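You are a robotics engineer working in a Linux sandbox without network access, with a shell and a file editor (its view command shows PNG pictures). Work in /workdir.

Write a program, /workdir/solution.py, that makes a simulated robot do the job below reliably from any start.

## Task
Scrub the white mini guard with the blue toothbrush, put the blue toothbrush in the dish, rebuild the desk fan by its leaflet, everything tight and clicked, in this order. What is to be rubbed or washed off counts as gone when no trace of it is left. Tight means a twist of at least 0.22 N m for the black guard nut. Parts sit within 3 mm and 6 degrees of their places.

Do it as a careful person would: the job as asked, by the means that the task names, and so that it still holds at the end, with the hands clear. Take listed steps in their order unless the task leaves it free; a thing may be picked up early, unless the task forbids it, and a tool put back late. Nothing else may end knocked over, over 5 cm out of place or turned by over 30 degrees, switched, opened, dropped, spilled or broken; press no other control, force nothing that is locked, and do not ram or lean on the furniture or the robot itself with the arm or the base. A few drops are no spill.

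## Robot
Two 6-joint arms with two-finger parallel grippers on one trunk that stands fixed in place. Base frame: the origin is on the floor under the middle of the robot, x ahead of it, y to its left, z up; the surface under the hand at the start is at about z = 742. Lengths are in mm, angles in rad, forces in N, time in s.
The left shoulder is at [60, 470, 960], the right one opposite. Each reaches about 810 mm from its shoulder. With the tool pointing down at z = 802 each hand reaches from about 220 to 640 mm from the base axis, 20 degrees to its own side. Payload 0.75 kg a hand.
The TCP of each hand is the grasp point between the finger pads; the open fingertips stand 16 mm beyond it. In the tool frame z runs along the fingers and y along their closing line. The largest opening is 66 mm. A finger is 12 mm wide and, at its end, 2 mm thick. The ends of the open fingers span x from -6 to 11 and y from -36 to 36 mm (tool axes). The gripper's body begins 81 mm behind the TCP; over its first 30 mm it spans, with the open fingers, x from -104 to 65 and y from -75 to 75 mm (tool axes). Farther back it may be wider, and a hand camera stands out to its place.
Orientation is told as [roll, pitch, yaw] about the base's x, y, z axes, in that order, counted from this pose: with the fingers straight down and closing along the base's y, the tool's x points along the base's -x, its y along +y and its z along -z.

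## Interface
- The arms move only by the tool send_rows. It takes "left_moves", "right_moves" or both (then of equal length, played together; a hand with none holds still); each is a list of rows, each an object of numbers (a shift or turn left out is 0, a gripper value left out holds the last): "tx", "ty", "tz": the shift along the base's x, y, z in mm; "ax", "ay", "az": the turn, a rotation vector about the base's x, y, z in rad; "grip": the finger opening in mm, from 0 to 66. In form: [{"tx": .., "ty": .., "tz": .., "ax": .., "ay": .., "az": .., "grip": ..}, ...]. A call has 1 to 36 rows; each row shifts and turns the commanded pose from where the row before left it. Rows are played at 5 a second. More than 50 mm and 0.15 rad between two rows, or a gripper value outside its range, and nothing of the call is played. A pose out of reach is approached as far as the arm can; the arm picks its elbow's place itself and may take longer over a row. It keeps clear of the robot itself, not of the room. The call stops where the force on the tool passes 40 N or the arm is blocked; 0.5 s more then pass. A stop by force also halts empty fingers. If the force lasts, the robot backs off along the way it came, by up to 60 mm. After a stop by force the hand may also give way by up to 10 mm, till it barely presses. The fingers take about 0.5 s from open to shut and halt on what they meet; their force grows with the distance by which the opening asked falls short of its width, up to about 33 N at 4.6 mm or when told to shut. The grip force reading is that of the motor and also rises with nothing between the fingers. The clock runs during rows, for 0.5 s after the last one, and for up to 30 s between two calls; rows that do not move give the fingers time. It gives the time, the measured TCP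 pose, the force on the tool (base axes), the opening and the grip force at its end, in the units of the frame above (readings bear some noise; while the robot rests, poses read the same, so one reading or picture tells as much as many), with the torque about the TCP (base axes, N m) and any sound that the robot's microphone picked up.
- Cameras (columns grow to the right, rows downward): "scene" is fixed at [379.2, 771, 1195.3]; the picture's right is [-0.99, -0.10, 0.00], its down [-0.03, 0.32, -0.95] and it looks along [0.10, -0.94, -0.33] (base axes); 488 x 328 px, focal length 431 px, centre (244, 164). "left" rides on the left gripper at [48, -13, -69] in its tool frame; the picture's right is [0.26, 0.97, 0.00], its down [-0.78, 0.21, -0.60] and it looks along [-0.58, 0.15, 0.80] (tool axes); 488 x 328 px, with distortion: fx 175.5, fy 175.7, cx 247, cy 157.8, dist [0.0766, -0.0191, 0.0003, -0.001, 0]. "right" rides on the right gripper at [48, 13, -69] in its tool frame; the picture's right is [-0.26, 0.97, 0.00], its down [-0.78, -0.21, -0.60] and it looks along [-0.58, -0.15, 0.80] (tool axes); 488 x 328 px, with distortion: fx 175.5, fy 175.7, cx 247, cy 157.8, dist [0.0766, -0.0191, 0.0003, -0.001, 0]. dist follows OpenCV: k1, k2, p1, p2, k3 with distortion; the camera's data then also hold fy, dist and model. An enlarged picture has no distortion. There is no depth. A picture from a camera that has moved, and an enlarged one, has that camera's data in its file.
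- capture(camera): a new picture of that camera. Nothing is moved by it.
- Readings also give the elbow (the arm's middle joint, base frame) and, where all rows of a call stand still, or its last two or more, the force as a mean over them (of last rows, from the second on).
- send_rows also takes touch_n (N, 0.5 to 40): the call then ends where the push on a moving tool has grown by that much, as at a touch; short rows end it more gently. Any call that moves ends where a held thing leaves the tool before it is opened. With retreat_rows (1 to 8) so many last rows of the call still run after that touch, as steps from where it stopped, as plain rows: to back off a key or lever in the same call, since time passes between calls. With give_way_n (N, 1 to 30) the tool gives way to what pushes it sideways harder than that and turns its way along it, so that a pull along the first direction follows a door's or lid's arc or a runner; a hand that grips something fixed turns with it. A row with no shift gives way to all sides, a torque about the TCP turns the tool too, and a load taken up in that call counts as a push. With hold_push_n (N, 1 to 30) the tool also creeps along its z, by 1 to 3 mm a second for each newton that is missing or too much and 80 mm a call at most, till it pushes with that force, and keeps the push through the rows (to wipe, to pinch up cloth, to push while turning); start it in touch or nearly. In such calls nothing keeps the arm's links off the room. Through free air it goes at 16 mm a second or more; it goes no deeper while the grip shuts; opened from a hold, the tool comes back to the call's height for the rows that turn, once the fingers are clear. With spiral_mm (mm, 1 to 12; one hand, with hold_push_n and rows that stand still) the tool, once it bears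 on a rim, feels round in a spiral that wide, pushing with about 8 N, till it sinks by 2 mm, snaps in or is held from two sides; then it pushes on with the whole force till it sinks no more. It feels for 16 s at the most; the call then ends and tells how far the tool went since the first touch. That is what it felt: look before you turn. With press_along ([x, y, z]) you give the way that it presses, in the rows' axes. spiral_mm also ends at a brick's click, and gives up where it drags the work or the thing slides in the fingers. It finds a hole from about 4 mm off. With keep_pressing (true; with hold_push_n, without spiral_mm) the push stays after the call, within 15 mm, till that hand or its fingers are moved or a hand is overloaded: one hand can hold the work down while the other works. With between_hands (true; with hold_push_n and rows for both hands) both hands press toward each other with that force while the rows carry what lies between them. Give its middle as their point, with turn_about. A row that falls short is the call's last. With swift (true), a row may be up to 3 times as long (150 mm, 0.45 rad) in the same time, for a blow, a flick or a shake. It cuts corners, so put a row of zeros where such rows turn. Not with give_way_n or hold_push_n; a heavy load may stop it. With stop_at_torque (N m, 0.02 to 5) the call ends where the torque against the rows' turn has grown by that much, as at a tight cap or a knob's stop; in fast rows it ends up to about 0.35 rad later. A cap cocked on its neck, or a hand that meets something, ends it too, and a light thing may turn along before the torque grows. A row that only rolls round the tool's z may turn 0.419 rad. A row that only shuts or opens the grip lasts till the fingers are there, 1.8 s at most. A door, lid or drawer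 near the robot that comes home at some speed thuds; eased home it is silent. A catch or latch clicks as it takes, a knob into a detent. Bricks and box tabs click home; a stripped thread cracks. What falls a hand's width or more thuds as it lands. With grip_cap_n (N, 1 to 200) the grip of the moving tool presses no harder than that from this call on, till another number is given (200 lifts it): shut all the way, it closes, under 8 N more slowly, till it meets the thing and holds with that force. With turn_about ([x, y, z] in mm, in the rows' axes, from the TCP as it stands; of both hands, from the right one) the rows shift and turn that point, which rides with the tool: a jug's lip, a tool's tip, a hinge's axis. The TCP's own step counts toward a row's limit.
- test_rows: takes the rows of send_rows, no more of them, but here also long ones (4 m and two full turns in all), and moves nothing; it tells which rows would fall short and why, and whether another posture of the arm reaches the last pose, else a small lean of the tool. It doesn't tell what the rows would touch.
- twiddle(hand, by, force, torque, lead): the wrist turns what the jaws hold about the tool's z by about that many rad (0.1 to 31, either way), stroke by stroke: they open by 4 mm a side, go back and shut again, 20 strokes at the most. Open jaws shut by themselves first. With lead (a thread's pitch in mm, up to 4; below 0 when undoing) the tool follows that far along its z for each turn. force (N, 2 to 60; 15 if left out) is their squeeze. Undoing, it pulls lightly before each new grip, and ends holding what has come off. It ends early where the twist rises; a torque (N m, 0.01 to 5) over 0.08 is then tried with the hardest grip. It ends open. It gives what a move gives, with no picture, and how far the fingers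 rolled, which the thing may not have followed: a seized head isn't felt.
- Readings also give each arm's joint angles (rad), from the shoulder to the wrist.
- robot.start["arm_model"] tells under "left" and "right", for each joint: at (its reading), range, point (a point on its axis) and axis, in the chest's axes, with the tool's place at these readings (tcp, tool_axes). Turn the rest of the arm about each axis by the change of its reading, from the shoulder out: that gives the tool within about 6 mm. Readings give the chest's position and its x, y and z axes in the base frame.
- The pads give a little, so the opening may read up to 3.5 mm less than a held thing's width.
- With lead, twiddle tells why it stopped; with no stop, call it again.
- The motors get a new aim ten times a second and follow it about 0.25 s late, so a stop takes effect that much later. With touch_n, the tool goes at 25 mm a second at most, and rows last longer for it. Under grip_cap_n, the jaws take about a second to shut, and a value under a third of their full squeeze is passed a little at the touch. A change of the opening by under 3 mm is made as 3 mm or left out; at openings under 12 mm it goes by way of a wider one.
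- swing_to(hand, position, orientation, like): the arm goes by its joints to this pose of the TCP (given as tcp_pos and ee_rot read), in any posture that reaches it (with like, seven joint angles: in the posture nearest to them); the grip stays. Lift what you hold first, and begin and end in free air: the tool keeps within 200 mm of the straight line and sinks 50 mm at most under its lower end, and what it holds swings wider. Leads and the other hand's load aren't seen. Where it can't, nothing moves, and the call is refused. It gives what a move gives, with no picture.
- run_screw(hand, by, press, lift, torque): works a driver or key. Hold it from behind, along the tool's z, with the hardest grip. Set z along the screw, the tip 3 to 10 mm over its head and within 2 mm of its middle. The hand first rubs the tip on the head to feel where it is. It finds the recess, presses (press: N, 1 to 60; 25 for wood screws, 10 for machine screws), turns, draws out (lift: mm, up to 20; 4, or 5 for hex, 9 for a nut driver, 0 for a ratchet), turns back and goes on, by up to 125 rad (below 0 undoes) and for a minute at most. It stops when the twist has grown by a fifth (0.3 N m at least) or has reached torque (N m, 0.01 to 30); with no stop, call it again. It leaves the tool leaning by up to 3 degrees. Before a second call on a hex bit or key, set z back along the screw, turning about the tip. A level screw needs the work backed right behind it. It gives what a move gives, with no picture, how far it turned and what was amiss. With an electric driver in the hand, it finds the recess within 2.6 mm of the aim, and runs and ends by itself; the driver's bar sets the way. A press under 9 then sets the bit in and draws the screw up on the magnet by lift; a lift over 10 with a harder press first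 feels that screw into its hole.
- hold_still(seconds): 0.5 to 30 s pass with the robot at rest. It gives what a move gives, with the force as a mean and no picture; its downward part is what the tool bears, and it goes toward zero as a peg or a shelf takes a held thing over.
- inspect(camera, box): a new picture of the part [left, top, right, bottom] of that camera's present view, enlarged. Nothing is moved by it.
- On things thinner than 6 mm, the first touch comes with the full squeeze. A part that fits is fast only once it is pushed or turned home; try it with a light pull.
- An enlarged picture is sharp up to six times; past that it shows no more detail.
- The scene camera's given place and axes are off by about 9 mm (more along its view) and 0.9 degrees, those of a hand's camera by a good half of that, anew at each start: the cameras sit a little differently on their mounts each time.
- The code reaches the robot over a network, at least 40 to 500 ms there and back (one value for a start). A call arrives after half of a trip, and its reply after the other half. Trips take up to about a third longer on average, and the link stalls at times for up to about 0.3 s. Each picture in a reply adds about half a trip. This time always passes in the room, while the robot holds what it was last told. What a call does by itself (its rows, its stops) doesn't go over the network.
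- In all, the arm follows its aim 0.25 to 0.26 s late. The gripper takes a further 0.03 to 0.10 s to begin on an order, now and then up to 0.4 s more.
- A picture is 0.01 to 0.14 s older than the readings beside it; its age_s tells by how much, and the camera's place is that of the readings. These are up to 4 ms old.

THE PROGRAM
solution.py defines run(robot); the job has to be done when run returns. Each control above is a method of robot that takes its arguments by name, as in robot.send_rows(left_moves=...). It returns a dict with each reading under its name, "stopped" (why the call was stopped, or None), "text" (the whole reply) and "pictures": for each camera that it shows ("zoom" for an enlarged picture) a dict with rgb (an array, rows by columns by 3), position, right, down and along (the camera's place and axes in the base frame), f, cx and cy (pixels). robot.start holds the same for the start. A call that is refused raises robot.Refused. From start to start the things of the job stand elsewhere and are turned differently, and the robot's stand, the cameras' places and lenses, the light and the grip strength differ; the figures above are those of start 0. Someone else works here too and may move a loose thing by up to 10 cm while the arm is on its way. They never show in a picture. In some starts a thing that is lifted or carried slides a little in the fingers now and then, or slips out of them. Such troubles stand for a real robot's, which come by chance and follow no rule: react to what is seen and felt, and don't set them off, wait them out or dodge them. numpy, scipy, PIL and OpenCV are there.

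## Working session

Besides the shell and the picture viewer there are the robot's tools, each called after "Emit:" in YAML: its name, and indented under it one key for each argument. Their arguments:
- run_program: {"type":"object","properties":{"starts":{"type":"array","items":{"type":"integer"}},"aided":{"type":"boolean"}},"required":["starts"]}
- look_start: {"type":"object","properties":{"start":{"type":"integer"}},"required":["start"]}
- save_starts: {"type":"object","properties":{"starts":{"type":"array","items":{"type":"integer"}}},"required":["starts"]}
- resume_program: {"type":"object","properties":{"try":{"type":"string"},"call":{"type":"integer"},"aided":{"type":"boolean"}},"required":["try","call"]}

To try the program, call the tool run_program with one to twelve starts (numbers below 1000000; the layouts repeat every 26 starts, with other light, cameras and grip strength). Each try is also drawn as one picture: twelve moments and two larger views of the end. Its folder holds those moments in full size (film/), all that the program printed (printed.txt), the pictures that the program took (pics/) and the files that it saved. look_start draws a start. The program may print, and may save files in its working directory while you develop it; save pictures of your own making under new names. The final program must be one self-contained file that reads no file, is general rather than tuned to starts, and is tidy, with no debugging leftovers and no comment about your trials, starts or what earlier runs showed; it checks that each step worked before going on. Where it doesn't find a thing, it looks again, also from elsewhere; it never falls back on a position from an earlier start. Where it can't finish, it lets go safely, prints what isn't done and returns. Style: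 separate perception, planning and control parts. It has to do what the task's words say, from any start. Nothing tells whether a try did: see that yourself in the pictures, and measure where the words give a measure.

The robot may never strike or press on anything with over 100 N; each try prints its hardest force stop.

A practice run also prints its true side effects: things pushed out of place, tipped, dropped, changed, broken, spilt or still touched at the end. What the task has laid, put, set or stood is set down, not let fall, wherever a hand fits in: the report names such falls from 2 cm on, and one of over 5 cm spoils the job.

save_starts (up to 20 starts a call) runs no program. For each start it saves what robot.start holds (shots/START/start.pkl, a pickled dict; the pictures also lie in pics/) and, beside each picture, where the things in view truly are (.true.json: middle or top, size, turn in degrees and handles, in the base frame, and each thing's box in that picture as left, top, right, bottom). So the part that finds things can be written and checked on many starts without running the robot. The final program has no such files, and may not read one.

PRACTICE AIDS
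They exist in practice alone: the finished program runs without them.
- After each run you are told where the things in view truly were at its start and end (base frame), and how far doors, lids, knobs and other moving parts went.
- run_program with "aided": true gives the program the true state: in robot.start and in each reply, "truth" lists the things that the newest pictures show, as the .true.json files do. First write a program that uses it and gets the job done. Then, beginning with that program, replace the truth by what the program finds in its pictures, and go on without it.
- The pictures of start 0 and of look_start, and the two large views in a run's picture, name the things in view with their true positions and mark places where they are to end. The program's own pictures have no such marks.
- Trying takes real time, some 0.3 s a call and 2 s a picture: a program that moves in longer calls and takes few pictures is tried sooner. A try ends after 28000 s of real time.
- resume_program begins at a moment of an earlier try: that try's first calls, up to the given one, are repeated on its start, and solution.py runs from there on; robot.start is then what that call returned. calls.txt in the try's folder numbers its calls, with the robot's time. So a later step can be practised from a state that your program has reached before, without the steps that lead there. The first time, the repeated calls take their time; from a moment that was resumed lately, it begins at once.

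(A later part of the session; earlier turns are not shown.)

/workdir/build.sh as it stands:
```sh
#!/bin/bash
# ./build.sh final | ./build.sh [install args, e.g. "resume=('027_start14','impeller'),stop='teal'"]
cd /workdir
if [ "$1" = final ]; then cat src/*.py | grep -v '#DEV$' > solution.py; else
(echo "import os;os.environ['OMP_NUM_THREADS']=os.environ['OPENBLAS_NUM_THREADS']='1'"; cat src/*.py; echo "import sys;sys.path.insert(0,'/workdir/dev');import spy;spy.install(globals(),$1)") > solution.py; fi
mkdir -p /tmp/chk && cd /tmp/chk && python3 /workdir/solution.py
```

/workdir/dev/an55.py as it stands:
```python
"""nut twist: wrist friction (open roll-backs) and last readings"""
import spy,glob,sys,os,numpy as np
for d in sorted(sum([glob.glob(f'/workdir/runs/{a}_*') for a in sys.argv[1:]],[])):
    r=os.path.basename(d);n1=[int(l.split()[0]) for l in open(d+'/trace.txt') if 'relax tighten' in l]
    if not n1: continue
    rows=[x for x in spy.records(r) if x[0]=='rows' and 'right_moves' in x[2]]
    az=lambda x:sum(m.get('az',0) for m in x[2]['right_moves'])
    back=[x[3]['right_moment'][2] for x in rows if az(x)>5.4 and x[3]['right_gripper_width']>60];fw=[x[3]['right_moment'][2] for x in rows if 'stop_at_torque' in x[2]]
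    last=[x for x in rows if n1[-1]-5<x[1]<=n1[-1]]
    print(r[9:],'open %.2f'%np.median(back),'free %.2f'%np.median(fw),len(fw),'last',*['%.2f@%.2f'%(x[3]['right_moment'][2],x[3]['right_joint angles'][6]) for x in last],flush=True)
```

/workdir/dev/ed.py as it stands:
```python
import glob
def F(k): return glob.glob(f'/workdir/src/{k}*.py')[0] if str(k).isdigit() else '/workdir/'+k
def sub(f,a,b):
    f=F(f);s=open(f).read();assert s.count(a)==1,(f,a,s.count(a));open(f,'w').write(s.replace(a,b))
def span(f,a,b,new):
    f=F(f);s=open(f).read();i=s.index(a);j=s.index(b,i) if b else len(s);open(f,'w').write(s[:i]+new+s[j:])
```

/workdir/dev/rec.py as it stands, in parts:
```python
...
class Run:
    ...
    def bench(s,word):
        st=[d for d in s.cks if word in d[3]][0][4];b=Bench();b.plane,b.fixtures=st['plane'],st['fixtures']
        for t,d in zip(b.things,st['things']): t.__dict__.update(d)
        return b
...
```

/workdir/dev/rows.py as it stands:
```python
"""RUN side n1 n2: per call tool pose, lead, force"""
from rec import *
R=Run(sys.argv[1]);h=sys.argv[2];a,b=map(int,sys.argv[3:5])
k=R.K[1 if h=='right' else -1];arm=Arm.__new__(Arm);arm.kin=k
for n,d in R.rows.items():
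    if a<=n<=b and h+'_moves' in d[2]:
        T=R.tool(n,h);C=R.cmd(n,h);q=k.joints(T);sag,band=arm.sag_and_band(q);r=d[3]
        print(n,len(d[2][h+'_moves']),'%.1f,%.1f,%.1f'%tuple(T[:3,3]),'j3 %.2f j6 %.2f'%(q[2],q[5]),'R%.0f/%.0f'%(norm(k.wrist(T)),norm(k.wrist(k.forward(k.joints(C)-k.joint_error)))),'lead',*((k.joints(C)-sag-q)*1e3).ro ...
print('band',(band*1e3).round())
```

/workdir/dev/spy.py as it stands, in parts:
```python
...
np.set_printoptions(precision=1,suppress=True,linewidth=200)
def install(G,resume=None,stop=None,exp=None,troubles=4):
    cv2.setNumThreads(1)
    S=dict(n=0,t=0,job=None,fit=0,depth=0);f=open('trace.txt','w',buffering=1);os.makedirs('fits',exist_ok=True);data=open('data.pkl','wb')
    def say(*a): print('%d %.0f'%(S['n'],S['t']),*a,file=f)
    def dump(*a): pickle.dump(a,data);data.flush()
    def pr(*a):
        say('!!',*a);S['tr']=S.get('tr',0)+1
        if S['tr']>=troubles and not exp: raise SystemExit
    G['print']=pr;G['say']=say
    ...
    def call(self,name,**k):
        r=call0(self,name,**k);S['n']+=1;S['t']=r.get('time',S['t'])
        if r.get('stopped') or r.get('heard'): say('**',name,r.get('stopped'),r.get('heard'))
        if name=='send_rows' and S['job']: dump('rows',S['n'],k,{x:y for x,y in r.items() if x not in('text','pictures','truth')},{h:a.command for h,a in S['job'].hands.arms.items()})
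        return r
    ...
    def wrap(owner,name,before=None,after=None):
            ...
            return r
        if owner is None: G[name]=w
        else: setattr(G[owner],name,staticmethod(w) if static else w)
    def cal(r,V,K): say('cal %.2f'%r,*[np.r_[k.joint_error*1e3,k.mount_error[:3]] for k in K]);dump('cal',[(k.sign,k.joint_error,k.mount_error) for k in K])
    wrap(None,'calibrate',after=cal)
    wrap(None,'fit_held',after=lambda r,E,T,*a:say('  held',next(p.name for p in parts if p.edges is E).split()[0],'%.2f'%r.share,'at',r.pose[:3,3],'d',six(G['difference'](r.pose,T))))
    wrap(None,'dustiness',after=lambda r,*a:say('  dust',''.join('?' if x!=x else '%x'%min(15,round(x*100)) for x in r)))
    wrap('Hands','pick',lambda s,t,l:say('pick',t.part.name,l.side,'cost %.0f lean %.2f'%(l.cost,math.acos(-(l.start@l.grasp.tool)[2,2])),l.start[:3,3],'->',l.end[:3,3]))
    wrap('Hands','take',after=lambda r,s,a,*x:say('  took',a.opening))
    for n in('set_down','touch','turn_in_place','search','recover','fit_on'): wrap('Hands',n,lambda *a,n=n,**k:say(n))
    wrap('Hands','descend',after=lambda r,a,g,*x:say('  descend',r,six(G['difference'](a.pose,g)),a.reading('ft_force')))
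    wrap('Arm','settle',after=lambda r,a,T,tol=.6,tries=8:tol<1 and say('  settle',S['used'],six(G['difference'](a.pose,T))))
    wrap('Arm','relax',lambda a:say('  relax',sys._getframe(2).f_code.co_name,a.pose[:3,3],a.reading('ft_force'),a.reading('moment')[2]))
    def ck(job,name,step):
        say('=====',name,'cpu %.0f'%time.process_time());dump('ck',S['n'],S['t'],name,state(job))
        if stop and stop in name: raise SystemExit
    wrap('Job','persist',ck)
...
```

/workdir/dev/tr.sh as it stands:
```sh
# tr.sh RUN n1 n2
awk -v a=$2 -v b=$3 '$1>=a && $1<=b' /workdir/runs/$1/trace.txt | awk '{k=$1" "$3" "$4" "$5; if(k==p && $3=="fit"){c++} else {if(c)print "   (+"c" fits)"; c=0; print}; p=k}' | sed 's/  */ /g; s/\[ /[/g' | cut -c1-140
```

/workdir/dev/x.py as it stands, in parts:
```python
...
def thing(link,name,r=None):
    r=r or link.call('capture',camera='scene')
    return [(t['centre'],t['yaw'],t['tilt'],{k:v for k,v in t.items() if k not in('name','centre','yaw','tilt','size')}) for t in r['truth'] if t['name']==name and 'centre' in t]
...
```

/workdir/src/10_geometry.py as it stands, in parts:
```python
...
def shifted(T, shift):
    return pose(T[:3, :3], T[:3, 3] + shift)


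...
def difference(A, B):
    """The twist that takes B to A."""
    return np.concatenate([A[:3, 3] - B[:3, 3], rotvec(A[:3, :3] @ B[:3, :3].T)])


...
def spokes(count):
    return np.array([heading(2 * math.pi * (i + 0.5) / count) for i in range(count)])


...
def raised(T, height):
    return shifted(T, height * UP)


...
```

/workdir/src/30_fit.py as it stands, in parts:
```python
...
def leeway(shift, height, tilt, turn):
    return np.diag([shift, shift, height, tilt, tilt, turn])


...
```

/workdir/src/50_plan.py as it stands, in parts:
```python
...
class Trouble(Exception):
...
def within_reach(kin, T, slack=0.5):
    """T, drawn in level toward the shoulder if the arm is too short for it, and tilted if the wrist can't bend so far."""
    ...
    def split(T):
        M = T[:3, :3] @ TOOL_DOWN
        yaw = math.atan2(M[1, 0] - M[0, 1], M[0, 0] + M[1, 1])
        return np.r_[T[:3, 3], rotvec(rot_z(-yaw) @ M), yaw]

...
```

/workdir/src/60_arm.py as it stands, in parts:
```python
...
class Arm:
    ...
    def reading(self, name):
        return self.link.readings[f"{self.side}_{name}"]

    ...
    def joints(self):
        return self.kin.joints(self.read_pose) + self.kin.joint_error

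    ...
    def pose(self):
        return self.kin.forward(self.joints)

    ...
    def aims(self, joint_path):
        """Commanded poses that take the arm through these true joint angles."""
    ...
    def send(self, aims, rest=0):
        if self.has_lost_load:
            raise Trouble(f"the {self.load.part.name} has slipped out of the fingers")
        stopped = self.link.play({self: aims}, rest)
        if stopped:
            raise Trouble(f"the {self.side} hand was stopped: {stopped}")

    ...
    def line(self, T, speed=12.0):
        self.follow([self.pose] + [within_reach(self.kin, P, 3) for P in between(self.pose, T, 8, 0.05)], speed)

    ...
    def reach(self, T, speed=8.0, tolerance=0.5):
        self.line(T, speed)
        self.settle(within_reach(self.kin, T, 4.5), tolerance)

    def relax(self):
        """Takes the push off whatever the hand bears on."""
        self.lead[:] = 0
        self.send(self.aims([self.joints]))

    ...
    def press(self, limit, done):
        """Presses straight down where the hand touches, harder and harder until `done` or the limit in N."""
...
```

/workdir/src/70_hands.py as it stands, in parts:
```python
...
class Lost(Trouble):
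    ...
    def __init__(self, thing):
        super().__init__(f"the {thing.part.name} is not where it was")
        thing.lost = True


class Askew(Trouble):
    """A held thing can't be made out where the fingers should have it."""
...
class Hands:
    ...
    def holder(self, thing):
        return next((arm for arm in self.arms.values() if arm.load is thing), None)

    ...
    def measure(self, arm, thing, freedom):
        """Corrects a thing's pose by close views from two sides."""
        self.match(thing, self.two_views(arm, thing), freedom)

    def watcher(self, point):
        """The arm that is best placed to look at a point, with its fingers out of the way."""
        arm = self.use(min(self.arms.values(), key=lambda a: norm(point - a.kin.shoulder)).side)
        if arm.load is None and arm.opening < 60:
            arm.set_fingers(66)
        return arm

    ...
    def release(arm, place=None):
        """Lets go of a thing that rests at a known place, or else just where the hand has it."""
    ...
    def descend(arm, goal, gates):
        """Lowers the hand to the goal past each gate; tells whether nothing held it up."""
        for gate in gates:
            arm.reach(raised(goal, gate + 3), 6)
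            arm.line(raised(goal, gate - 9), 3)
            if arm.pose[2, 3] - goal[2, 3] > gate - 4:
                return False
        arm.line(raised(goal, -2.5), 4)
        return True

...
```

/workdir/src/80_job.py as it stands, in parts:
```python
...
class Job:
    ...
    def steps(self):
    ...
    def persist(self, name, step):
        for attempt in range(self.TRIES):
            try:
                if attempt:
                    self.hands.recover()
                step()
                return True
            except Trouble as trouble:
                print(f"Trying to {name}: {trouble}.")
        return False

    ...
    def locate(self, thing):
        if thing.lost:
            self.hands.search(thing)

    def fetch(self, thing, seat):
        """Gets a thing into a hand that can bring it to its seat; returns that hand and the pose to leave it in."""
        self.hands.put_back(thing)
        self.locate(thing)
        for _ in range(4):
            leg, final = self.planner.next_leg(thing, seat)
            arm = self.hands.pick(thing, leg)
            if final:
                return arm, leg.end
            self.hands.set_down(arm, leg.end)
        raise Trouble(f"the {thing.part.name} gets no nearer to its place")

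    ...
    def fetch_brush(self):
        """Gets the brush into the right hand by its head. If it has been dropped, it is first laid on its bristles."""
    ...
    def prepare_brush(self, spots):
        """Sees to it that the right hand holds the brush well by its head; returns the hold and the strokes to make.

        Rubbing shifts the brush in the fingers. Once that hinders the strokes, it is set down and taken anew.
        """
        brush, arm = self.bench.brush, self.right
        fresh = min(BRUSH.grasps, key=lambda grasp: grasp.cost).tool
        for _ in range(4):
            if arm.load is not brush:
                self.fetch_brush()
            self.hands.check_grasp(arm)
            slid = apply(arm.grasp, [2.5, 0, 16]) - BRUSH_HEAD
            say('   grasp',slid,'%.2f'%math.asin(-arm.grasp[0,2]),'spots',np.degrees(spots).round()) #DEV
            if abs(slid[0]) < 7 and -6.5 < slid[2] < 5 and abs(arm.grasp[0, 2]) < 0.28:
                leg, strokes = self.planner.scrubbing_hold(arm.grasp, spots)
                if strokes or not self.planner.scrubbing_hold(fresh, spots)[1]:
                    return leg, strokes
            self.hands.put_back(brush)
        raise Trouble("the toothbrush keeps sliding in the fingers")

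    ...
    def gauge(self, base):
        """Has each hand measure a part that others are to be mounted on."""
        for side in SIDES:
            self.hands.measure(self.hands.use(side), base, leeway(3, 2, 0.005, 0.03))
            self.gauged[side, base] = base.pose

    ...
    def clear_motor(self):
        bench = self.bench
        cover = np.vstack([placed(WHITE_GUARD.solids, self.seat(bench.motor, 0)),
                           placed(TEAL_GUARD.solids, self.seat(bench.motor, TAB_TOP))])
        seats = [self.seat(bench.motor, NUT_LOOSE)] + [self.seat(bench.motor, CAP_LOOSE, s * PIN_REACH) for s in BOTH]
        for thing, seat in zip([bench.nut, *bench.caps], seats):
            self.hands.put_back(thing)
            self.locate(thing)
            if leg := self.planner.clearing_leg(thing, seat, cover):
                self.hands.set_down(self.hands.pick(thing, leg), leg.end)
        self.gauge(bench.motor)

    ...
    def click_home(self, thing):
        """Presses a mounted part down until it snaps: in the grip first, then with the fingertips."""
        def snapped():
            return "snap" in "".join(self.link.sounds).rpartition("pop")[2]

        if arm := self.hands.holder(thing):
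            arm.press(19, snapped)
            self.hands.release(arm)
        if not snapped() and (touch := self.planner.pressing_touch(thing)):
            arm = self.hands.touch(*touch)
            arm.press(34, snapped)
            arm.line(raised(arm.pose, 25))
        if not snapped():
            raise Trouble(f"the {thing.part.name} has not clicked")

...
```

```bash
cd /workdir/dev; cat > /tmp/e.py <<'E'
from ed import *
sub(80,'''        for _ in range(4):
            if arm.load is not brush:
                self.fetch_brush()
''','''        for _ in range(4):
            if just_taken := arm.load is not brush:
                self.fetch_brush()
''')
sub(80,'if strokes or not self.planner','if strokes or just_taken or not self.planner')
span(70,'''        """Lowers the hand to the goal past each gate''','        arm.line(raised(goal, -2.5), 4)','''        """Lowers the hand to the goal past each gate, feeling round where it is held up; tells whether it got there."""
        for gate in gates:
            below = raised(goal, gate - 9)
            arm.reach(raised(goal, gate + 3), 6)
            arm.line(below, 3)
            for radius in (1.5, 2.5, None):
                if arm.pose[2, 3] - below[2, 3] < 5:
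                    break
                if radius is None:
                    return False
                say('   feel',difference(arm.pose,goal)[:3],arm.reading('ft_force')) #DEV
                arm.circle(raised(below, -1), radius)
''')
sub(60,'''    def relax(self):''','''    def circle(self, T, radius):
        """Aims the hand once round a pose, on a level circle."""
        poses = [shifted(T, radius * way) for way in spokes(10)] + [T]
        self.send(self.aims([self.kin.joints(within_reach(self.kin, P, 3)) for P in poses]))

    def relax(self):''')
E
python3 - < /tmp/e.py; cd ..; ./build.sh "resume=('057_start115','far rim'),troubles=3"
```

```text
(no output)
```

Emit:
resume_program:
  try: "057_start115"
  call: 752

```text
start 115: the program ran to its end; ended at 1300 s after 102 calls; force stops 0; side effects: none; picture: runs/059_start115/film.png
truly, at the start (base frame, mm): blue toothbrush middle [430.0, -298.0, 759.0], turned 179.0 degrees; white mini guard middle [377.0, 119.0, 769.0], turned -90.0 degrees; dish top [275.0, -171.0, 746.0], turned -90.0 degrees; teal front guard middle [625.0, -161.0, 765.0], turned -180.0 degrees; black guard nut middle [471.0, -24.0, 749.0], turned 179.0 degrees; yellow impeller middle [629.0, 151.0, 762.0], turned 106.0 degrees; orange rim cap middle [558.0, 32.0, 750.0], turned 113.0 degrees; orange rim cap middle [369.0, -60.0, 750.0], turned 166.0 degrees; dish middle [275.0, -171.0, 748.0], turned -90.0 degrees; brush rest middle [401.0, -297.0, 752.0], turned -91.0 degrees; yellow shaft cap middle [318.0, 301.0, 753.0], turned 90.0 degrees; brass thumb nut middle [265.0, 300.0, 749.0], turned 90.0 degrees; front motor shield middle [400.0, 331.0, 756.0], turned -90.0 degrees; rotor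 middle [515.0, 321.0, 820.0], turned 90.0 degrees; white thermal fuse middle [318.0, 356.0, 754.0], turned -90.0 degrees; brass thumb nut middle [265.0, 352.0, 749.0], turned 90.0 degrees
truly, at the end (base frame, mm): blue toothbrush middle [281.0, -167.0, 752.0], turned 87.0 degrees; white mini guard middle [396.0, -146.0, 864.0], turned 90.0 degrees; dish top [275.0, -171.0, 746.0], turned -90.0 degrees; teal front guard middle [395.0, -146.0, 898.0], turned -89.0 degrees; black guard nut middle [395.0, -146.0, 846.0], turned 114.0 degrees; yellow impeller middle [397.0, -142.0, 877.0], turned 101.0 degrees; orange rim cap middle [509.0, -146.0, 887.0], turned -18.0 degrees; orange rim cap middle [283.0, -147.0, 887.0], turned 66.0 degrees; black capacitor middle [327.0, 418.0, 757.0], turned -90.0 degrees; blue bearing cover middle [330.0, 504.0, 754.0], turned 90.0 degrees; brass thumb nut middle [265.0, 456.0, 749.0], turned 90.0 degrees; brass thumb nut middle [265.0, 404.0, 749.0], turned 90.0 degrees; white thermal fuse middle [318.0, 356.0, 754.0], turned -90.0 degrees; brown plug middle [425.0, -529.0, 770.0], turned 90.0 degrees; brass thumb nut middle [265.0, 352.0, 749.0], turned 90.0 degrees; rear motor frame middle [440.0, 516.0, 796.0], turned -90.0 degrees
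```

```bash
cd /workdir/dev; bash tr.sh 059_start115 752 2000 | grep -v "fit orange\|took" | cut -c1-110
```

```text
752 0 cal 0.00 [5.8 -3.4 -4.3 -11.2 20.1 -88.4 0.2 -2. -1.9] [-7.5 -8.2 5.1 11.1 12.2 -13.6 -4. -0.4 4.2]
755 1176 ===== click the far rim cap on cpu 1
755 1176 pick orange rim cap left cost 11 lean 0.45 [556.4 32. 743.9] -> [338.3 73.6 743.7]
769 1196 settle 5 0.3 -0.5 2.2 /-2 -1 0
771 1198 set_down
776 1204 held orange 1.00 at [340.3 73.7 766.1] d 1.0 -0.5 -0.7 /24 -11 -10
782 1211 relax release [338.5 74.2 769.9] [-1.7, 1.6, 1.0] -0.04
785 1215 pick orange rim cap right cost 2 lean 0.30 [338.3 73.6 743.7] -> [506.4 -145.7 881. ]
796 1232 settle 1 0.1 0.2 -1.0 /1 -2 1
798 1234 fit_on
803 1242 held orange 1.00 at [506.8 -145.1 907.3] d 1.3 0.1 -0.4 /-0 6 -1
807 1246 settle 3 0.0 0.6 -0.2 /1 -0 -1
808 1247 feel [1.2 0.5 7.7] [1.9, 0.6, 3.3]
810 1251 descend True 1.5 -1.4 1.9 /11 -12 -3 [2.9, 0.6, 3.0]
811 1251 held orange 1.00 at [507.4 -146.7 883.3] d -0.7 0.1 0.4 /1 15 -1
818 1257 ** send_rows None snap
818 1257 relax press [510.8 -147.1 901.5] [0.5, 1.7, 22.5] 0.01
819 1258 relax release [510.6 -147.1 901.9] [-0.2, -0.2, 2.3] -0.02
822 1261 ===== click the near rim cap on cpu 4
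822 1261 pick orange rim cap right cost 5 lean 0.00 [274.2 -7.2 743.2] -> [280.4 -146.6 880.6]
833 1274 settle 1 0.1 -0.0 -0.2 /1 -0 -0
835 1277 fit_on
840 1284 held orange 1.00 at [279.6 -145.8 907.4] d -0.5 0.5 -0.6 /5 0 0
842 1286 settle 1 -0.1 0.1 -0.9 /-2 -2 -1
844 1289 descend True 0.8 0.2 -0.1 /2 -4 -1 [0.5, -0.2, 1.2]
845 1289 held orange 1.00 at [280.6 -146.7 880.5] d -0.7 -0.3 -0.1 /-6 6 0
848 1292 ** send_rows None snap
848 1292 relax press [284.1 -147.1 899.7] [-2.6, -4.6, 18.3] 0.01
849 1293 relax release [284. -147.2 899.9] [-1.2, 0.9, 2.3] -0.01
852 1296 ===== clear the hands cpu 5
854 1300 !! The job is done.
```

```bash
cd /workdir/dev; for r in 046_start59 056_start105 056_start109 057_start110 050_start85; do for n in $(grep "\*\*.*left the tool" ../runs/$r/trace.txt | cut -d' ' -f1); do echo $r $(grep "^$n .*\*\*" ../runs/$r/trace.txt | cut -c1-55); python3 rows.py $r right $((n-2)) $n | head -n -1 | awk '{print "   ",$1,$2,$3,$(NF>23?23:NF)}'; done; done; grep -h "examined orange\|pick orange" ../runs/056_start105/trace.txt | cut -c1-120
```

```text
046_start59 243 379 S.py __pycache__ an1.py an10.py an11.py an12.py an13.py an14.py an15.py an16.py an17.py an2.py an20.py an21.py an22.py an23.py an24.py an25.py an26.py an27.py an28.py an29.py an3.py an30.py an31.py an32.py an33.py an34.py an35.py an36.py an37.py an4.py an40.py an41.py an42.py an43.py an44.py an45.py an46.py an5.py an50.py an51.py an52.py an53.py an54.py an55.py an6.py an7.py an8.py an9.py dry.py dryall.sh e1.py ed.py kin.py logs.py plantest.py rec.py rig.py rows.py scr.py sfm.py show.py sm.py spy.py tr.sh util.py x.py send_rows stopped in row 3 (right hand): the
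    241 3 494.1,-356.3,767.2 10.8
    242 2 495.9,-356.0,771.1 10.8
    243 3 495.6,-356.2,800.3 0.0
046_start59 284 428 S.py __pycache__ an1.py an10.py an11.py an12.py an13.py an14.py an15.py an16.py an17.py an2.py an20.py an21.py an22.py an23.py an24.py an25.py an26.py an27.py an28.py an29.py an3.py an30.py an31.py an32.py an33.py an34.py an35.py an36.py an37.py an4.py an40.py an41.py an42.py an43.py an44.py an45.py an46.py an5.py an50.py an51.py an52.py an53.py an54.py an55.py an6.py an7.py an8.py an9.py dry.py dryall.sh e1.py ed.py kin.py logs.py plantest.py rec.py rig.py rows.py scr.py sfm.py show.py sm.py spy.py tr.sh util.py x.py send_rows stopped in row 3 (right hand): the
    282 3 495.3,-355.0,764.6 10.8
    283 2 493.4,-355.5,766.4 10.8
    284 3 493.1,-355.2,796.7 0.0
056_start105 769 1305 S.py __pycache__ an1.py an10.py an11.py an12.py an13.py an14.py an15.py an16.py an17.py an2.py an20.py an21.py an22.py an23.py an24.py an25.py an26.py an27.py an28.py an29.py an3.py an30.py an31.py an32.py an33.py an34.py an35.py an36.py an37.py an4.py an40.py an41.py an42.py an43.py an44.py an45.py an46.py an5.py an50.py an51.py an52.py an53.py an54.py an55.py an6.py an7.py an8.py an9.py dry.py dryall.sh e1.py ed.py kin.py logs.py plantest.py rec.py rig.py rows.py scr.py sfm.py show.py sm.py spy.py tr.sh util.py x.py send_rows stopped in row 9 (right hand): th
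    767 2 676.2,-113.1,791.7 35.9
    768 2 681.2,-128.7,791.8 35.9
    769 9 667.8,-133.2,972.7 0.0
056_start105 893 1469 S.py __pycache__ an1.py an10.py an11.py an12.py an13.py an14.py an15.py an16.py an17.py an2.py an20.py an21.py an22.py an23.py an24.py an25.py an26.py an27.py an28.py an29.py an3.py an30.py an31.py an32.py an33.py an34.py an35.py an36.py an37.py an4.py an40.py an41.py an42.py an43.py an44.py an45.py an46.py an5.py an50.py an51.py an52.py an53.py an54.py an55.py an6.py an7.py an8.py an9.py dry.py dryall.sh e1.py ed.py kin.py logs.py plantest.py rec.py rig.py rows.py scr.py sfm.py show.py sm.py spy.py tr.sh util.py x.py send_rows stopped in row 5 (right hand): th
    891 3 544.6,-259.0,763.6 14.8
    892 2 545.5,-258.7,766.7 14.8
    893 10 544.0,-259.4,852.5 0.0
056_start105 935 1528 S.py __pycache__ an1.py an10.py an11.py an12.py an13.py an14.py an15.py an16.py an17.py an2.py an20.py an21.py an22.py an23.py an24.py an25.py an26.py an27.py an28.py an29.py an3.py an30.py an31.py an32.py an33.py an34.py an35.py an36.py an37.py an4.py an40.py an41.py an42.py an43.py an44.py an45.py an46.py an5.py an50.py an51.py an52.py an53.py an54.py an55.py an6.py an7.py an8.py an9.py dry.py dryall.sh e1.py ed.py kin.py logs.py plantest.py rec.py rig.py rows.py scr.py sfm.py show.py sm.py spy.py tr.sh util.py x.py send_rows stopped in row 10 (right hand): t
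    933 3 544.6,-262.4,761.7 14.8
    934 2 542.7,-263.1,762.9 14.8
    935 10 541.7,-263.8,956.1 0.0
056_start109 496 795 S.py __pycache__ an1.py an10.py an11.py an12.py an13.py an14.py an15.py an16.py an17.py an2.py an20.py an21.py an22.py an23.py an24.py an25.py an26.py an27.py an28.py an29.py an3.py an30.py an31.py an32.py an33.py an34.py an35.py an36.py an37.py an4.py an40.py an41.py an42.py an43.py an44.py an45.py an46.py an5.py an50.py an51.py an52.py an53.py an54.py an55.py an6.py an7.py an8.py an9.py dry.py dryall.sh e1.py ed.py kin.py logs.py plantest.py rec.py rig.py rows.py scr.py sfm.py show.py sm.py spy.py tr.sh util.py x.py send_rows stopped in row 9 (right hand): the
    494 3 396.5,-6.0,774.1 2.7
    495 2 395.4,-7.1,774.0 2.7
    496 9 394.1,-8.4,950.6 0.0
057_start110 126 158 S.py __pycache__ an1.py an10.py an11.py an12.py an13.py an14.py an15.py an16.py an17.py an2.py an20.py an21.py an22.py an23.py an24.py an25.py an26.py an27.py an28.py an29.py an3.py an30.py an31.py an32.py an33.py an34.py an35.py an36.py an37.py an4.py an40.py an41.py an42.py an43.py an44.py an45.py an46.py an5.py an50.py an51.py an52.py an53.py an54.py an55.py an6.py an7.py an8.py an9.py dry.py dryall.sh e1.py ed.py kin.py logs.py plantest.py rec.py rig.py rows.py scr.py sfm.py show.py sm.py spy.py tr.sh util.py x.py send_rows stopped in row 3 (right hand): the
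    124 3 565.5,-235.8,770.5 10.8
    125 3 567.1,-235.2,774.5 10.8
    126 3 567.4,-234.9,802.7 0.0
050_start85 805 1454 S.py __pycache__ an1.py an10.py an11.py an12.py an13.py an14.py an15.py an16.py an17.py an2.py an20.py an21.py an22.py an23.py an24.py an25.py an26.py an27.py an28.py an29.py an3.py an30.py an31.py an32.py an33.py an34.py an35.py an36.py an37.py an4.py an40.py an41.py an42.py an43.py an44.py an45.py an46.py an5.py an50.py an51.py an52.py an53.py an54.py an55.py an6.py an7.py an8.py an9.py dry.py dryall.sh e1.py ed.py kin.py logs.py plantest.py rec.py rig.py rows.py scr.py sfm.py show.py sm.py spy.py tr.sh util.py x.py send_rows stopped in row 8 (right hand): th
    804 27 718.5,-211.3,977.6 29.7
    805 8 721.9,-206.3,819.2 0.0
423 769 pick orange rim cap right cost 16 lean 0.30 [388.4  25.1 743.3] -> [ 573.8 -243.7  740.7]
448 807 pick orange rim cap right cost 11 lean 0.15 [ 543.9 -179.2  742.3] -> [ 541.8 -259.7  740.9]
842 1404 pick orange rim cap right cost 9 lean 0.45 [ 573.8 -243.7  740.7] -> [566.  -93.3 878.1]
877 1449 pick orange rim cap right cost 3 lean 0.00 [ 541.8 -259.7  740.9] -> [340.  -93.5 879.3]
922 1510    examined orange rim cap 1.00 [ 542.2 -261.4  739.7] yaw 0.01 roll -0.01 tilt 0.01
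922 1510 pick orange rim cap right cost 3 lean 0.00 [ 542.2 -261.4  739.7] -> [340.  -93.5 879.3]
965 1569    examined orange rim cap 1.00 [ 533.4 -266.9  740.4] yaw -0.00 roll 0.01 tilt 0.02
965 1569 pick orange rim cap right cost 3 lean 0.00 [ 533.4 -266.9  740.4] -> [340.  -93.5 879.3]
```

```bash
cd /workdir/dev; cat > /tmp/e.py <<'E'
from ed import *
sub('dev/spy.py',"exp=None,troubles=4):","exp=None,troubles=4,drops=None,skip=(),tries=None):")
sub('dev/spy.py',"        r=call0(self,name,**k);S['n']+=1;","""        cut=False
        if drops and name=='send_rows' and S.get('fuse') is not None:
            for h,a in S['job'].hands.arms.items():
                rows=k.get(h+'_moves')
                if rows and a.load and any(x.name=='travel' for x in traceback.extract_stack()):
                    i=S['fuse'];S['fuse']-=len(rows)
                    if i<len(rows):
                        rows=[dict(x) for x in (rows+[{},{}])[:i+3]]+[{'grip':0.},{},{}];rows[i]['grip']=min(66.,a.opening+22);k[h+'_moves']=rows;cut=True;S['fuse']=None
        r=call0(self,name,**k)
        if cut: r['stopped']='TEST DROP: the held thing left the tool'
        S['n']+=1;""")
sub('dev/spy.py',"    wrap('Hands','take',","""    def fuse(s,t,l):
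        S['fuse']=None;rng=S.setdefault('rng',np.random.default_rng(int(os.getcwd().split('start')[-1])));done=S.setdefault('dropped',[])
        if drops and t not in done:
            done.append(t)
            if rng.random()<drops.get(t.part.name.split()[0],0): S['fuse']=int(rng.integers(3,19))
    wrap('Hands','pick',fuse)
    wrap('Hands','take',""")
sub('dev/spy.py',"        try:\n            if exp:","""        if skip: st0=[x for x in job.steps() if not any(w in x[0] for w in skip)];job.steps=lambda:st0
        if tries: job.TRIES=tries
        try:
            if exp:""")
sub(70,'        thing.lost = True\n\n\nclass Askew','        thing.lost, thing.mounted = True, False\n\n\nclass Askew')
sub(80,'''        if arm := self.hands.holder(thing):
            arm.press(19, snapped)
            self.hands.release(arm)
''','''        if arm := self.hands.holder(thing):
            arm.press(19, snapped)
            self.hands.release(arm)
        else:
            self.hands.measure(self.hands.watcher(thing.middle), thing, leeway(2, 1, 0.005, 0.001))
''')
sub(80,'        self.gauge(bench.motor)','        self.locate(bench.motor)\n        self.gauge(bench.motor)')
E
python3 - < /tmp/e.py; cd ..; ./build.sh "troubles=12,drops=dict(orange=1,black=1,yellow=1,teal=.7,white=.7),skip=('scrub','toothbrush'),tries=4"
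```

```text
(no output)
```

Emit:
run_program:
  starts: [130,131,132,133,138,141]

```text
start 130: the program ran to its end; ended at 722 s after 515 calls; force stops 0; side effects: sf cap1 is still touched; picture: runs/060_start130/film.png
truly, at the start (base frame, mm): blue toothbrush middle [476.0, -334.0, 759.0], turned -175.0 degrees; white mini guard middle [397.0, 80.0, 769.0], turned -89.0 degrees; dish top [325.0, -221.0, 746.0], turned -90.0 degrees; teal front guard middle [675.0, -211.0, 765.0], turned -180.0 degrees; black guard nut middle [682.0, 174.0, 749.0], turned -88.0 degrees; yellow impeller middle [648.0, 53.0, 762.0], turned 84.0 degrees; orange rim cap middle [534.0, -99.0, 750.0], turned -162.0 degrees; orange rim cap middle [442.0, -86.0, 750.0], turned -86.0 degrees; yellow shaft cap middle [368.0, 251.0, 753.0], turned 90.0 degrees; brass thumb nut middle [315.0, 250.0, 749.0], turned 90.0 degrees; brass thumb nut middle [315.0, 302.0, 749.0], turned 90.0 degrees; white thermal fuse middle [368.0, 306.0, 754.0], turned -90.0 degrees; front motor shield middle [450.0, 281.0, 756.0], turned -90.0 degrees; brass thumb nut middle [315.0, 354.0, 749.0], turned 90.0 degrees; rotor middle [565.0, 271.0, 820.0], turned 90.0 degrees; black capacitor middle [377.0, 368.0, 757.0], turned -90.0 degrees
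truly, at the end (base frame, mm): blue toothbrush middle [476.0, -334.0, 759.0], turned -175.0 degrees; white mini guard middle [420.0, -90.0, 810.0], turned -96.0 degrees; dish top [325.0, -221.0, 746.0], turned -90.0 degrees; teal front guard middle [675.0, -211.0, 765.0], turned -180.0 degrees; black guard nut middle [682.0, 174.0, 749.0], turned -88.0 degrees; yellow impeller middle [648.0, 53.0, 762.0], turned 84.0 degrees; orange rim cap middle [583.0, -362.0, 750.0], turned 165.0 degrees; brass thumb nut middle [315.0, 406.0, 749.0], turned 90.0 degrees; blue bearing cover middle [380.0, 454.0, 754.0], turned 90.0 degrees; black capacitor middle [377.0, 368.0, 757.0], turned -90.0 degrees; brass thumb nut middle [315.0, 354.0, 749.0], turned 90.0 degrees; brass thumb nut middle [315.0, 302.0, 749.0], turned 90.0 degrees; white thermal fuse middle [368.0, 306.0, 754.0], turned -90.0 degrees; brush rest middle [447.0, -336.0, 752.0], turned -85.0 degrees; brown plug middle [475.0, -579.0, 770.0], turned 90.0 degrees; brown lead middle [493.0, -486.0, 751.0]

start 131: the program ran to its end; ended at 1019 s after 790 calls; force stops 0; side effects: none; picture: runs/060_start131/film.png
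truly, at the start (base frame, mm): blue toothbrush middle [470.0, -243.0, 759.0], turned -178.0 degrees; white mini guard middle [409.0, 166.0, 769.0], turned -88.0 degrees; dish top [325.0, -121.0, 746.0], turned -90.0 degrees; teal front guard middle [675.0, -111.0, 765.0], turned -180.0 degrees; black guard nut middle [619.0, 303.0, 749.0], turned -3.0 degrees; yellow impeller middle [641.0, 184.0, 762.0], turned 90.0 degrees; orange rim cap middle [536.0, -181.0, 750.0], turned 6.0 degrees; orange rim cap middle [381.0, 25.0, 750.0], turned 11.0 degrees; dish middle [325.0, -121.0, 748.0], turned -90.0 degrees; stator middle [460.0, 751.0, 763.0], turned -90.0 degrees; blue bearing cover middle [380.0, 554.0, 754.0], turned 90.0 degrees; brass thumb nut middle [315.0, 506.0, 749.0], turned 90.0 degrees; brush rest middle [441.0, -243.0, 752.0], turned -88.0 degrees; rear motor frame middle [490.0, 566.0, 796.0], turned -90.0 degrees; black capacitor middle [377.0, 468.0, 757.0], turned -90.0 degrees; brass thumb nut middle [315.0, 454.0, 749.0], turned 90.0 degrees
truly, at the end (base frame, mm): blue toothbrush middle [470.0, -243.0, 759.0], turned -178.0 degrees; white mini guard middle [445.0, -96.0, 864.0], turned -90.0 degrees; dish top [325.0, -121.0, 746.0], turned -90.0 degrees; teal front guard middle [675.0, -111.0, 765.0], turned -180.0 degrees; black guard nut middle [445.0, -96.0, 847.0], turned -113.0 degrees; yellow impeller middle [714.0, 89.0, 762.0], turned 67.0 degrees; orange rim cap middle [630.0, -260.0, 750.0], turned -25.0 degrees; orange rim cap middle [327.0, 42.0, 750.0], turned 0.0 degrees; brass thumb nut middle [315.0, 402.0, 749.0], turned 90.0 degrees; white thermal fuse middle [368.0, 406.0, 754.0], turned -90.0 degrees; brass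 thumb nut middle [315.0, 350.0, 749.0], turned 90.0 degrees; yellow shaft cap middle [368.0, 351.0, 753.0], turned 90.0 degrees; brown plug middle [475.0, -479.0, 770.0], turned 90.0 degrees; front motor shield middle [450.0, 381.0, 756.0], turned -90.0 degrees; brown plug middle [511.0, -479.0, 770.0], turned 90.0 degrees; brown lead middle [493.0, -386.0, 751.0]

start 132: the program ran to its end; ended at 1302 s after 986 calls; force stops 0; side effects: none; picture: runs/060_start132/film.png
truly, at the start (base frame, mm): blue toothbrush middle [479.0, -236.0, 759.0], turned -180.0 degrees; white mini guard middle [441.0, 176.0, 769.0], turned -84.0 degrees; dish top [325.0, -121.0, 746.0], turned -90.0 degrees; teal front guard middle [670.0, -91.0, 765.0], turned -179.0 degrees; black guard nut middle [650.0, 290.0, 749.0], turned -80.0 degrees; yellow impeller middle [692.0, 153.0, 762.0], turned -89.0 degrees; orange rim cap middle [394.0, 4.0, 750.0], turned 143.0 degrees; orange rim cap middle [511.0, -187.0, 750.0], turned 8.0 degrees; dish middle [325.0, -121.0, 748.0], turned -90.0 degrees; brass thumb nut middle [315.0, 350.0, 749.0], turned 90.0 degrees; yellow shaft cap middle [368.0, 351.0, 753.0], turned 90.0 degrees; brass thumb nut middle [315.0, 402.0, 749.0], turned 90.0 degrees; white thermal fuse middle [368.0, 406.0, 754.0], turned -90.0 degrees; front motor shield middle [450.0, 381.0, 756.0], turned -90.0 degrees; brush rest middle [450.0, -236.0, 752.0], turned -90.0 degrees; rotor middle [565.0, 371.0, 820.0], turned 90.0 degrees
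truly, at the end (base frame, mm): blue toothbrush middle [479.0, -236.0, 759.0], turned -180.0 degrees; white mini guard middle [446.0, -96.0, 864.0], turned -90.0 degrees; dish top [325.0, -121.0, 746.0], turned -90.0 degrees; teal front guard middle [447.0, -96.0, 898.0], turned 90.0 degrees; black guard nut middle [445.0, -96.0, 846.0], turned 113.0 degrees; yellow impeller middle [441.0, -97.0, 877.0], turned -114.0 degrees; orange rim cap middle [343.0, -98.0, 890.0], turned 179.0 degrees; orange rim cap middle [559.0, -96.0, 887.0], turned -51.0 degrees; brass thumb nut middle [315.0, 454.0, 749.0], turned 90.0 degrees; brass thumb nut middle [315.0, 402.0, 749.0], turned 90.0 degrees; black capacitor middle [377.0, 468.0, 757.0], turned -90.0 degrees; white thermal fuse middle [368.0, 406.0, 754.0], turned -90.0 degrees; brass thumb nut middle [315.0, 506.0, 749.0], turned 90.0 degrees; brass thumb nut middle [315.0, 350.0, 749.0], turned 90.0 degrees; yellow shaft cap middle [368.0, 351.0, 753.0], turned 90.0 degrees; blue bearing cover middle [380.0, 554.0, 754.0], turned 90.0 degrees

start 133: the program ran to its end; ended at 1300 s after 891 calls; force stops 0; side effects: none; picture: runs/060_start133/film.png
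truly, at the start (base frame, mm): blue toothbrush middle [512.0, -199.0, 759.0], turned -180.0 degrees; white mini guard middle [416.0, 224.0, 769.0], turned -7.0 degrees; dish top [325.0, -71.0, 746.0], turned -90.0 degrees; teal front guard middle [675.0, -61.0, 765.0], turned -180.0 degrees; black guard nut middle [604.0, 319.0, 749.0], turned 92.0 degrees; yellow impeller middle [687.0, 193.0, 762.0], turned 110.0 degrees; orange rim cap middle [490.0, 57.0, 750.0], turned 98.0 degrees; orange rim cap middle [438.0, -129.0, 750.0], turned 83.0 degrees; dish middle [325.0, -71.0, 748.0], turned -90.0 degrees; brush rest middle [483.0, -199.0, 752.0], turned -90.0 degrees; brass thumb nut middle [315.0, 400.0, 749.0], turned 90.0 degrees; yellow shaft cap middle [368.0, 401.0, 753.0], turned 90.0 degrees; brass thumb nut middle [315.0, 452.0, 749.0], turned 90.0 degrees; white thermal fuse middle [368.0, 456.0, 754.0], turned -90.0 degrees
truly, at the end (base frame, mm): blue toothbrush middle [512.0, -199.0, 759.0], turned -180.0 degrees; white mini guard middle [444.0, -45.0, 864.0], turned -90.0 degrees; dish top [325.0, -71.0, 746.0], turned -90.0 degrees; teal front guard middle [594.0, -64.0, 835.0], turned -149.0 degrees; black guard nut middle [445.0, -46.0, 846.0], turned -26.0 degrees; yellow impeller middle [448.0, -43.0, 877.0], turned 83.0 degrees; orange rim cap middle [584.0, 210.0, 750.0], turned 116.0 degrees; orange rim cap middle [311.0, 111.0, 750.0], turned 77.0 degrees; white thermal fuse middle [368.0, 456.0, 754.0], turned -90.0 degrees; brass thumb nut middle [315.0, 400.0, 749.0], turned 90.0 degrees; yellow shaft cap middle [368.0, 401.0, 753.0], turned 90.0 degrees; black capacitor middle [377.0, 518.0, 757.0], turned -90.0 degrees;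 front motor shield middle [450.0, 431.0, 756.0], turned -90.0 degrees; brown plug middle [475.0, -429.0, 770.0], turned 90.0 degrees; brown plug middle [511.0, -429.0, 770.0], turned 90.0 degrees; rotor middle [565.0, 421.0, 820.0], turned 90.0 degrees

start 138: the program ran to its end; ended at 1039 s after 805 calls; force stops 0; side effects: none; picture: runs/060_start138/film.png
truly, at the start (base frame, mm): blue toothbrush middle [426.0, -257.0, 759.0], turned 164.0 degrees; white mini guard middle [371.0, 115.0, 769.0], turned 9.0 degrees; dish top [275.0, -171.0, 746.0], turned -90.0 degrees; teal front guard middle [625.0, -161.0, 765.0], turned -180.0 degrees; black guard nut middle [552.0, 232.0, 749.0], turned -152.0 degrees; yellow impeller middle [606.0, 98.0, 762.0], turned 102.0 degrees; orange rim cap middle [491.0, -184.0, 750.0], turned -148.0 degrees; orange rim cap middle [329.0, -182.0, 750.0], turned 55.0 degrees; dish middle [275.0, -171.0, 748.0], turned -90.0 degrees; brush rest middle [398.0, -249.0, 752.0], turned -106.0 degrees; brass thumb nut middle [265.0, 300.0, 749.0], turned 90.0 degrees; yellow shaft cap middle [318.0, 301.0, 753.0], turned 90.0 degrees; brass thumb nut middle [265.0, 352.0, 749.0], turned 90.0 degrees; white thermal fuse middle [318.0, 356.0, 754.0], turned -90.0 degrees; front motor shield middle [400.0, 331.0, 756.0], turned -90.0 degrees; brown lead middle [443.0, -436.0, 751.0]
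truly, at the end (base frame, mm): blue toothbrush middle [422.0, -267.0, 759.0], turned 144.0 degrees; white mini guard middle [395.0, -147.0, 864.0], turned 90.0 degrees; dish top [275.0, -171.0, 746.0], turned -90.0 degrees; teal front guard middle [396.0, -147.0, 898.0], turned -89.0 degrees; black guard nut middle [395.0, -146.0, 846.0], turned 153.0 degrees; yellow impeller middle [398.0, -143.0, 877.0], turned 95.0 degrees; orange rim cap middle [282.0, -148.0, 887.0], turned -98.0 degrees; orange rim cap middle [508.0, -146.0, 887.0], turned -86.0 degrees; brown plug middle [425.0, -529.0, 770.0], turned 90.0 degrees; rear motor frame middle [440.0, 516.0, 796.0], turned -90.0 degrees; brown plug middle [461.0, -529.0, 770.0], turned 90.0 degrees; brown lead middle [443.0, -436.0, 751.0]; front motor shield middle [400.0, 331.0, 756.0], turned -90.0 degrees; yellow shaft cap middle [318.0, 301.0, 753.0], turned 90.0 degrees; blue plug middle [497.0, -529.0, 770.0], turned 90.0 degrees; rotor middle [515.0, 321.0, 820.0], turned 90.0 degrees

start 141: the program ran to its end; ended at 1004 s after 750 calls; force stops 0; side effects: none; picture: runs/060_start141/film.png
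truly, at the start (base frame, mm): blue toothbrush middle [430.0, -298.0, 759.0], turned 179.0 degrees; white mini guard middle [377.0, 119.0, 769.0], turned -90.0 degrees; dish top [275.0, -171.0, 746.0], turned -90.0 degrees; teal front guard middle [625.0, -161.0, 765.0], turned -180.0 degrees; black guard nut middle [471.0, -24.0, 749.0], turned 179.0 degrees; yellow impeller middle [629.0, 151.0, 762.0], turned 106.0 degrees; orange rim cap middle [558.0, 32.0, 750.0], turned 113.0 degrees; orange rim cap middle [369.0, -60.0, 750.0], turned 166.0 degrees; yellow shaft cap middle [318.0, 301.0, 753.0], turned 90.0 degrees; brass thumb nut middle [265.0, 300.0, 749.0], turned 90.0 degrees; front motor shield middle [400.0, 331.0, 756.0], turned -90.0 degrees; dish middle [275.0, -171.0, 748.0], turned -90.0 degrees; white thermal fuse middle [318.0, 356.0, 754.0], turned -90.0 degrees; rotor middle [515.0, 321.0, 820.0], turned 90.0 degrees; brass thumb nut middle [265.0, 352.0, 749.0], turned 90.0 degrees; drilled block middle [515.0, 321.0, 764.0], turned 90.0 degrees
truly, at the end (base frame, mm): blue toothbrush middle [430.0, -298.0, 759.0], turned 179.0 degrees; white mini guard middle [395.0, -146.0, 864.0], turned -90.0 degrees; dish top [275.0, -171.0, 746.0], turned -90.0 degrees; teal front guard middle [396.0, -146.0, 898.0], turned -83.0 degrees; black guard nut middle [395.0, -146.0, 846.0], turned 54.0 degrees; yellow impeller middle [397.0, -142.0, 877.0], turned 103.0 degrees; orange rim cap middle [508.0, -145.0, 887.0], turned 31.0 degrees; orange rim cap middle [282.0, -146.0, 887.0], turned 119.0 degrees; black capacitor middle [327.0, 418.0, 757.0], turned -90.0 degrees; blue bearing cover middle [330.0, 504.0, 754.0], turned 90.0 degrees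; white thermal fuse middle [318.0, 356.0, 754.0], turned -90.0 degrees; brass thumb nut middle [265.0, 352.0, 749.0], turned 90.0 degrees; rear motor frame middle [440.0, 516.0, 796.0], turned -90.0 degrees; front motor shield middle [400.0, 331.0, 756.0], turned -90.0 degrees; brown lead middle [443.0, -436.0, 751.0]; yellow shaft cap middle [318.0, 301.0, 753.0], turned 90.0 degrees
```

```bash
cd /workdir; for r in runs/060_*; do echo "# $r"; grep -E "examined|!!|CRASH|Error" $r/trace.txt | sed 's/Trying to //; s/the //g; s/ hand was stopped//; s/: held thing left tool//; s/  */ /g' | cut -c1-120; done
```

```text
# runs/060_start130
90 120 !! clear small parts from round motor: right: TEST DROP.
120 162 examined orange rim cap 1.00 [344.3 -63.6 743.4] yaw 0.00 roll -0.00 tilt 0.00
124 170 !! clear small parts from round motor: orange rim cap is not where it was.
155 207 examined orange rim cap 1.00 [465.1 -93.3 744.6] yaw -0.00 roll 0.00 tilt 0.00
219 305 !! mount white guard: right: TEST DROP.
319 426 !! mount white guard: white mini guard can't be found.
417 571 !! mount white guard: white mini guard can't be found.
515 722 !! mount white guard: white mini guard can't be found.
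515 722 !! Not done: mount white guard; tighten guard nut; click impeller on; mount teal guard; click far rim cap on; cl
# runs/060_start131
92 108 !! clear small parts from round motor: left: TEST DROP.
122 144 examined orange rim cap 1.00 [334.5 41. 740. ] yaw 0.00 roll 0.00 tilt 0.00
142 171 !! clear small parts from round motor: right: TEST DROP.
172 204 examined orange rim cap 1.00 [ 638.1 -259.5 740.5] yaw 0.02 roll 0.00 tilt 0.03
203 252 !! mount white guard: right: TEST DROP.
237 303 examined white mini guard 0.92 [412.6 153.3 741.2] yaw -0.01 roll -0.00 tilt 0.00
307 391 !! tighten guard nut: left: TEST DROP.
339 427 examined black guard nut 0.94 [626.7 300.7 740.5] yaw 0.00 roll -0.00 tilt 0.01
492 678 !! click impeller on: left: TEST DROP.
594 783 !! click impeller on: yellow impeller can't be found.
692 902 !! click impeller on: yellow impeller can't be found.
790 1019 !! click impeller on: yellow impeller can't be found.
790 1019 !! Not done: click impeller on; mount teal guard; click far rim cap on; click near rim cap on
# runs/060_start132
88 105 !! clear small parts from round motor: right: TEST DROP.
118 144 examined orange rim cap 1.00 [ 507.3 -188. 740. ] yaw -0.00 roll -0.00 tilt 0.00
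156 196 !! clear small parts from round motor: right: TEST DROP.
186 227 examined orange rim cap 0.66 [ 509.3 -136.1 740. ] yaw -0.02 roll 0.18 tilt 0.31
306 385 !! tighten guard nut: left: TEST DROP.
338 420 examined black guard nut 0.69 [645. 288.5 739.2] yaw -0.08 roll 0.23 tilt 0.58
342 426 !! tighten guard nut: black guard nut is not where it was.
374 462 examined black guard nut 0.74 [644.8 286.8 738.8] yaw 0.07 roll -0.24 tilt 0.58
546 734 !! click impeller on: left: TEST DROP.
584 783 examined yellow impeller 0.98 [649.1 121.8 739.3] yaw -0.29 roll 0.01 tilt 0.01
637 847 !! click impeller on: yellow impeller has not clicked.
818 1087 !! click near rim cap on: orange rim cap does not go onto its seat.
848 1136 !! click near rim cap on: orange rim cap is not where it was.
878 1167 examined orange rim cap 0.74 [ 591.5 -280.7 740.5] yaw -0.01 roll -0.05 tilt 0.35
954 1264 !! click near rim cap on: orange rim cap has not clicked.
984 1297 !! click near rim cap on: orange rim cap has not clicked.
986 1302 !! Not done: click near rim cap on
# runs/060_start133
88 118 !! clear small parts from round motor: right: TEST DROP.
119 163 examined orange rim cap 1.00 [ 439.7 -129. 741.8] yaw 0.01 roll 0.00 tilt 0.02
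158 224 !! clear small parts from round motor: left: TEST DROP.
188 261 examined orange rim cap 1.00 [587.4 197.8 742. ] yaw 0.00 roll -0.00 tilt 0.00
208 299 !! mount white guard: white mini guard is not where it was.
238 348 examined white mini guard 0.95 [391.9 269.4 742.4] yaw 1.46 roll -0.00 tilt 0.00
296 434 !! tighten guard nut: left: TEST DROP.
327 474 examined black guard nut 0.96 [578.5 255.4 742.8] yaw -0.00 roll 0.00 tilt 0.02
477 739 !! click impeller on: left: TEST DROP.
513 788 examined yellow impeller 0.98 [606.1 131.7 742.6] yaw 0.29 roll 0.01 tilt 0.02
593 905 !! mount teal guard: right: TEST DROP.
695 1025 !! mount teal guard: teal front guard can't be found.
793 1162 !! mount teal guard: teal front guard can't be found.
891 1300 !! mount teal guard: teal front guard can't be found.
891 1300 !! Not done: mount teal guard; click far rim cap on; click near rim cap on
# runs/060_start138
89 105 !! clear small parts from round motor: right: TEST DROP.
119 140 examined orange rim cap 0.92 [ 456.4 -253.6 740. ] yaw 0.00 roll -0.00 tilt 0.00
141 166 !! clear small parts from round motor: orange rim cap is not where it was.
172 209 examined orange rim cap 1.00 [ 455.4 -256.9 739.6] yaw -0.00 roll 0.00 tilt 0.00
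216 262 !! clear small parts from round motor: right: stopped in row 6 (right hand); commanded pose is now measured one.
249 301 examined orange rim cap 1.00 [ 485.5 -183.7 739.6] yaw -0.00 roll -0.00 tilt 0.00
351 442 !! tighten guard nut: left: TEST DROP.
384 484 examined black guard nut 0.99 [545.4 236.3 739.1] yaw -0.00 roll 0.00 tilt 0.00
541 718 !! click impeller on: left: TEST DROP.
575 761 examined yellow impeller 1.00 [565.4 61.5 739.9] yaw -0.07 roll -0.00 tilt 0.00
586 773 !! click impeller on: left: stopped in row 7 (left hand); commanded pose is now measured one.
619 812 examined yellow impeller 0.99 [565.5 61.3 739.6] yaw -0.12 roll 0.02 tilt 0.03
673 879 !! mount teal guard: right: TEST DROP.
703 914 examined teal front guard 0.87 [ 627.9 -188. 739.8] yaw 1.57 roll 0.00 tilt 0.00
805 1039 !! The job is done.
# runs/060_start141
97 114 !! clear small parts from round motor: right: TEST DROP.
128 158 examined black guard nut 0.76 [253.5 -1. 742.7] yaw 0.03 roll -0.09 tilt 0.33
135 172 !! clear small parts from round motor: orange rim cap is not where it was.
165 210 examined orange rim cap 0.99 [418.9 -54.9 744. ] yaw -0.00 roll 0.00 tilt 0.00
223 292 !! mount white guard: right: TEST DROP.
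254 339 examined white mini guard 0.97 [370.7 110. 744.5] yaw -0.03 roll 0.00 tilt 0.01
434 620 !! click impeller on: left: TEST DROP.
468 662 examined yellow impeller 0.96 [597.7 114.3 745.2] yaw -0.18 roll 0.00 tilt 0.01
536 744 !! mount teal guard: right: TEST DROP.
566 781 examined teal front guard 0.89 [ 628.6 -192.7 744.5] yaw 1.57 roll -0.00 tilt 0.00
618 852 !! click far rim cap on: left: TEST DROP.
648 883 examined orange rim cap 0.99 [515.4 33.5 743.9] yaw 0.00 roll -0.00 tilt 0.00
750 1004 !! The job is done.
```

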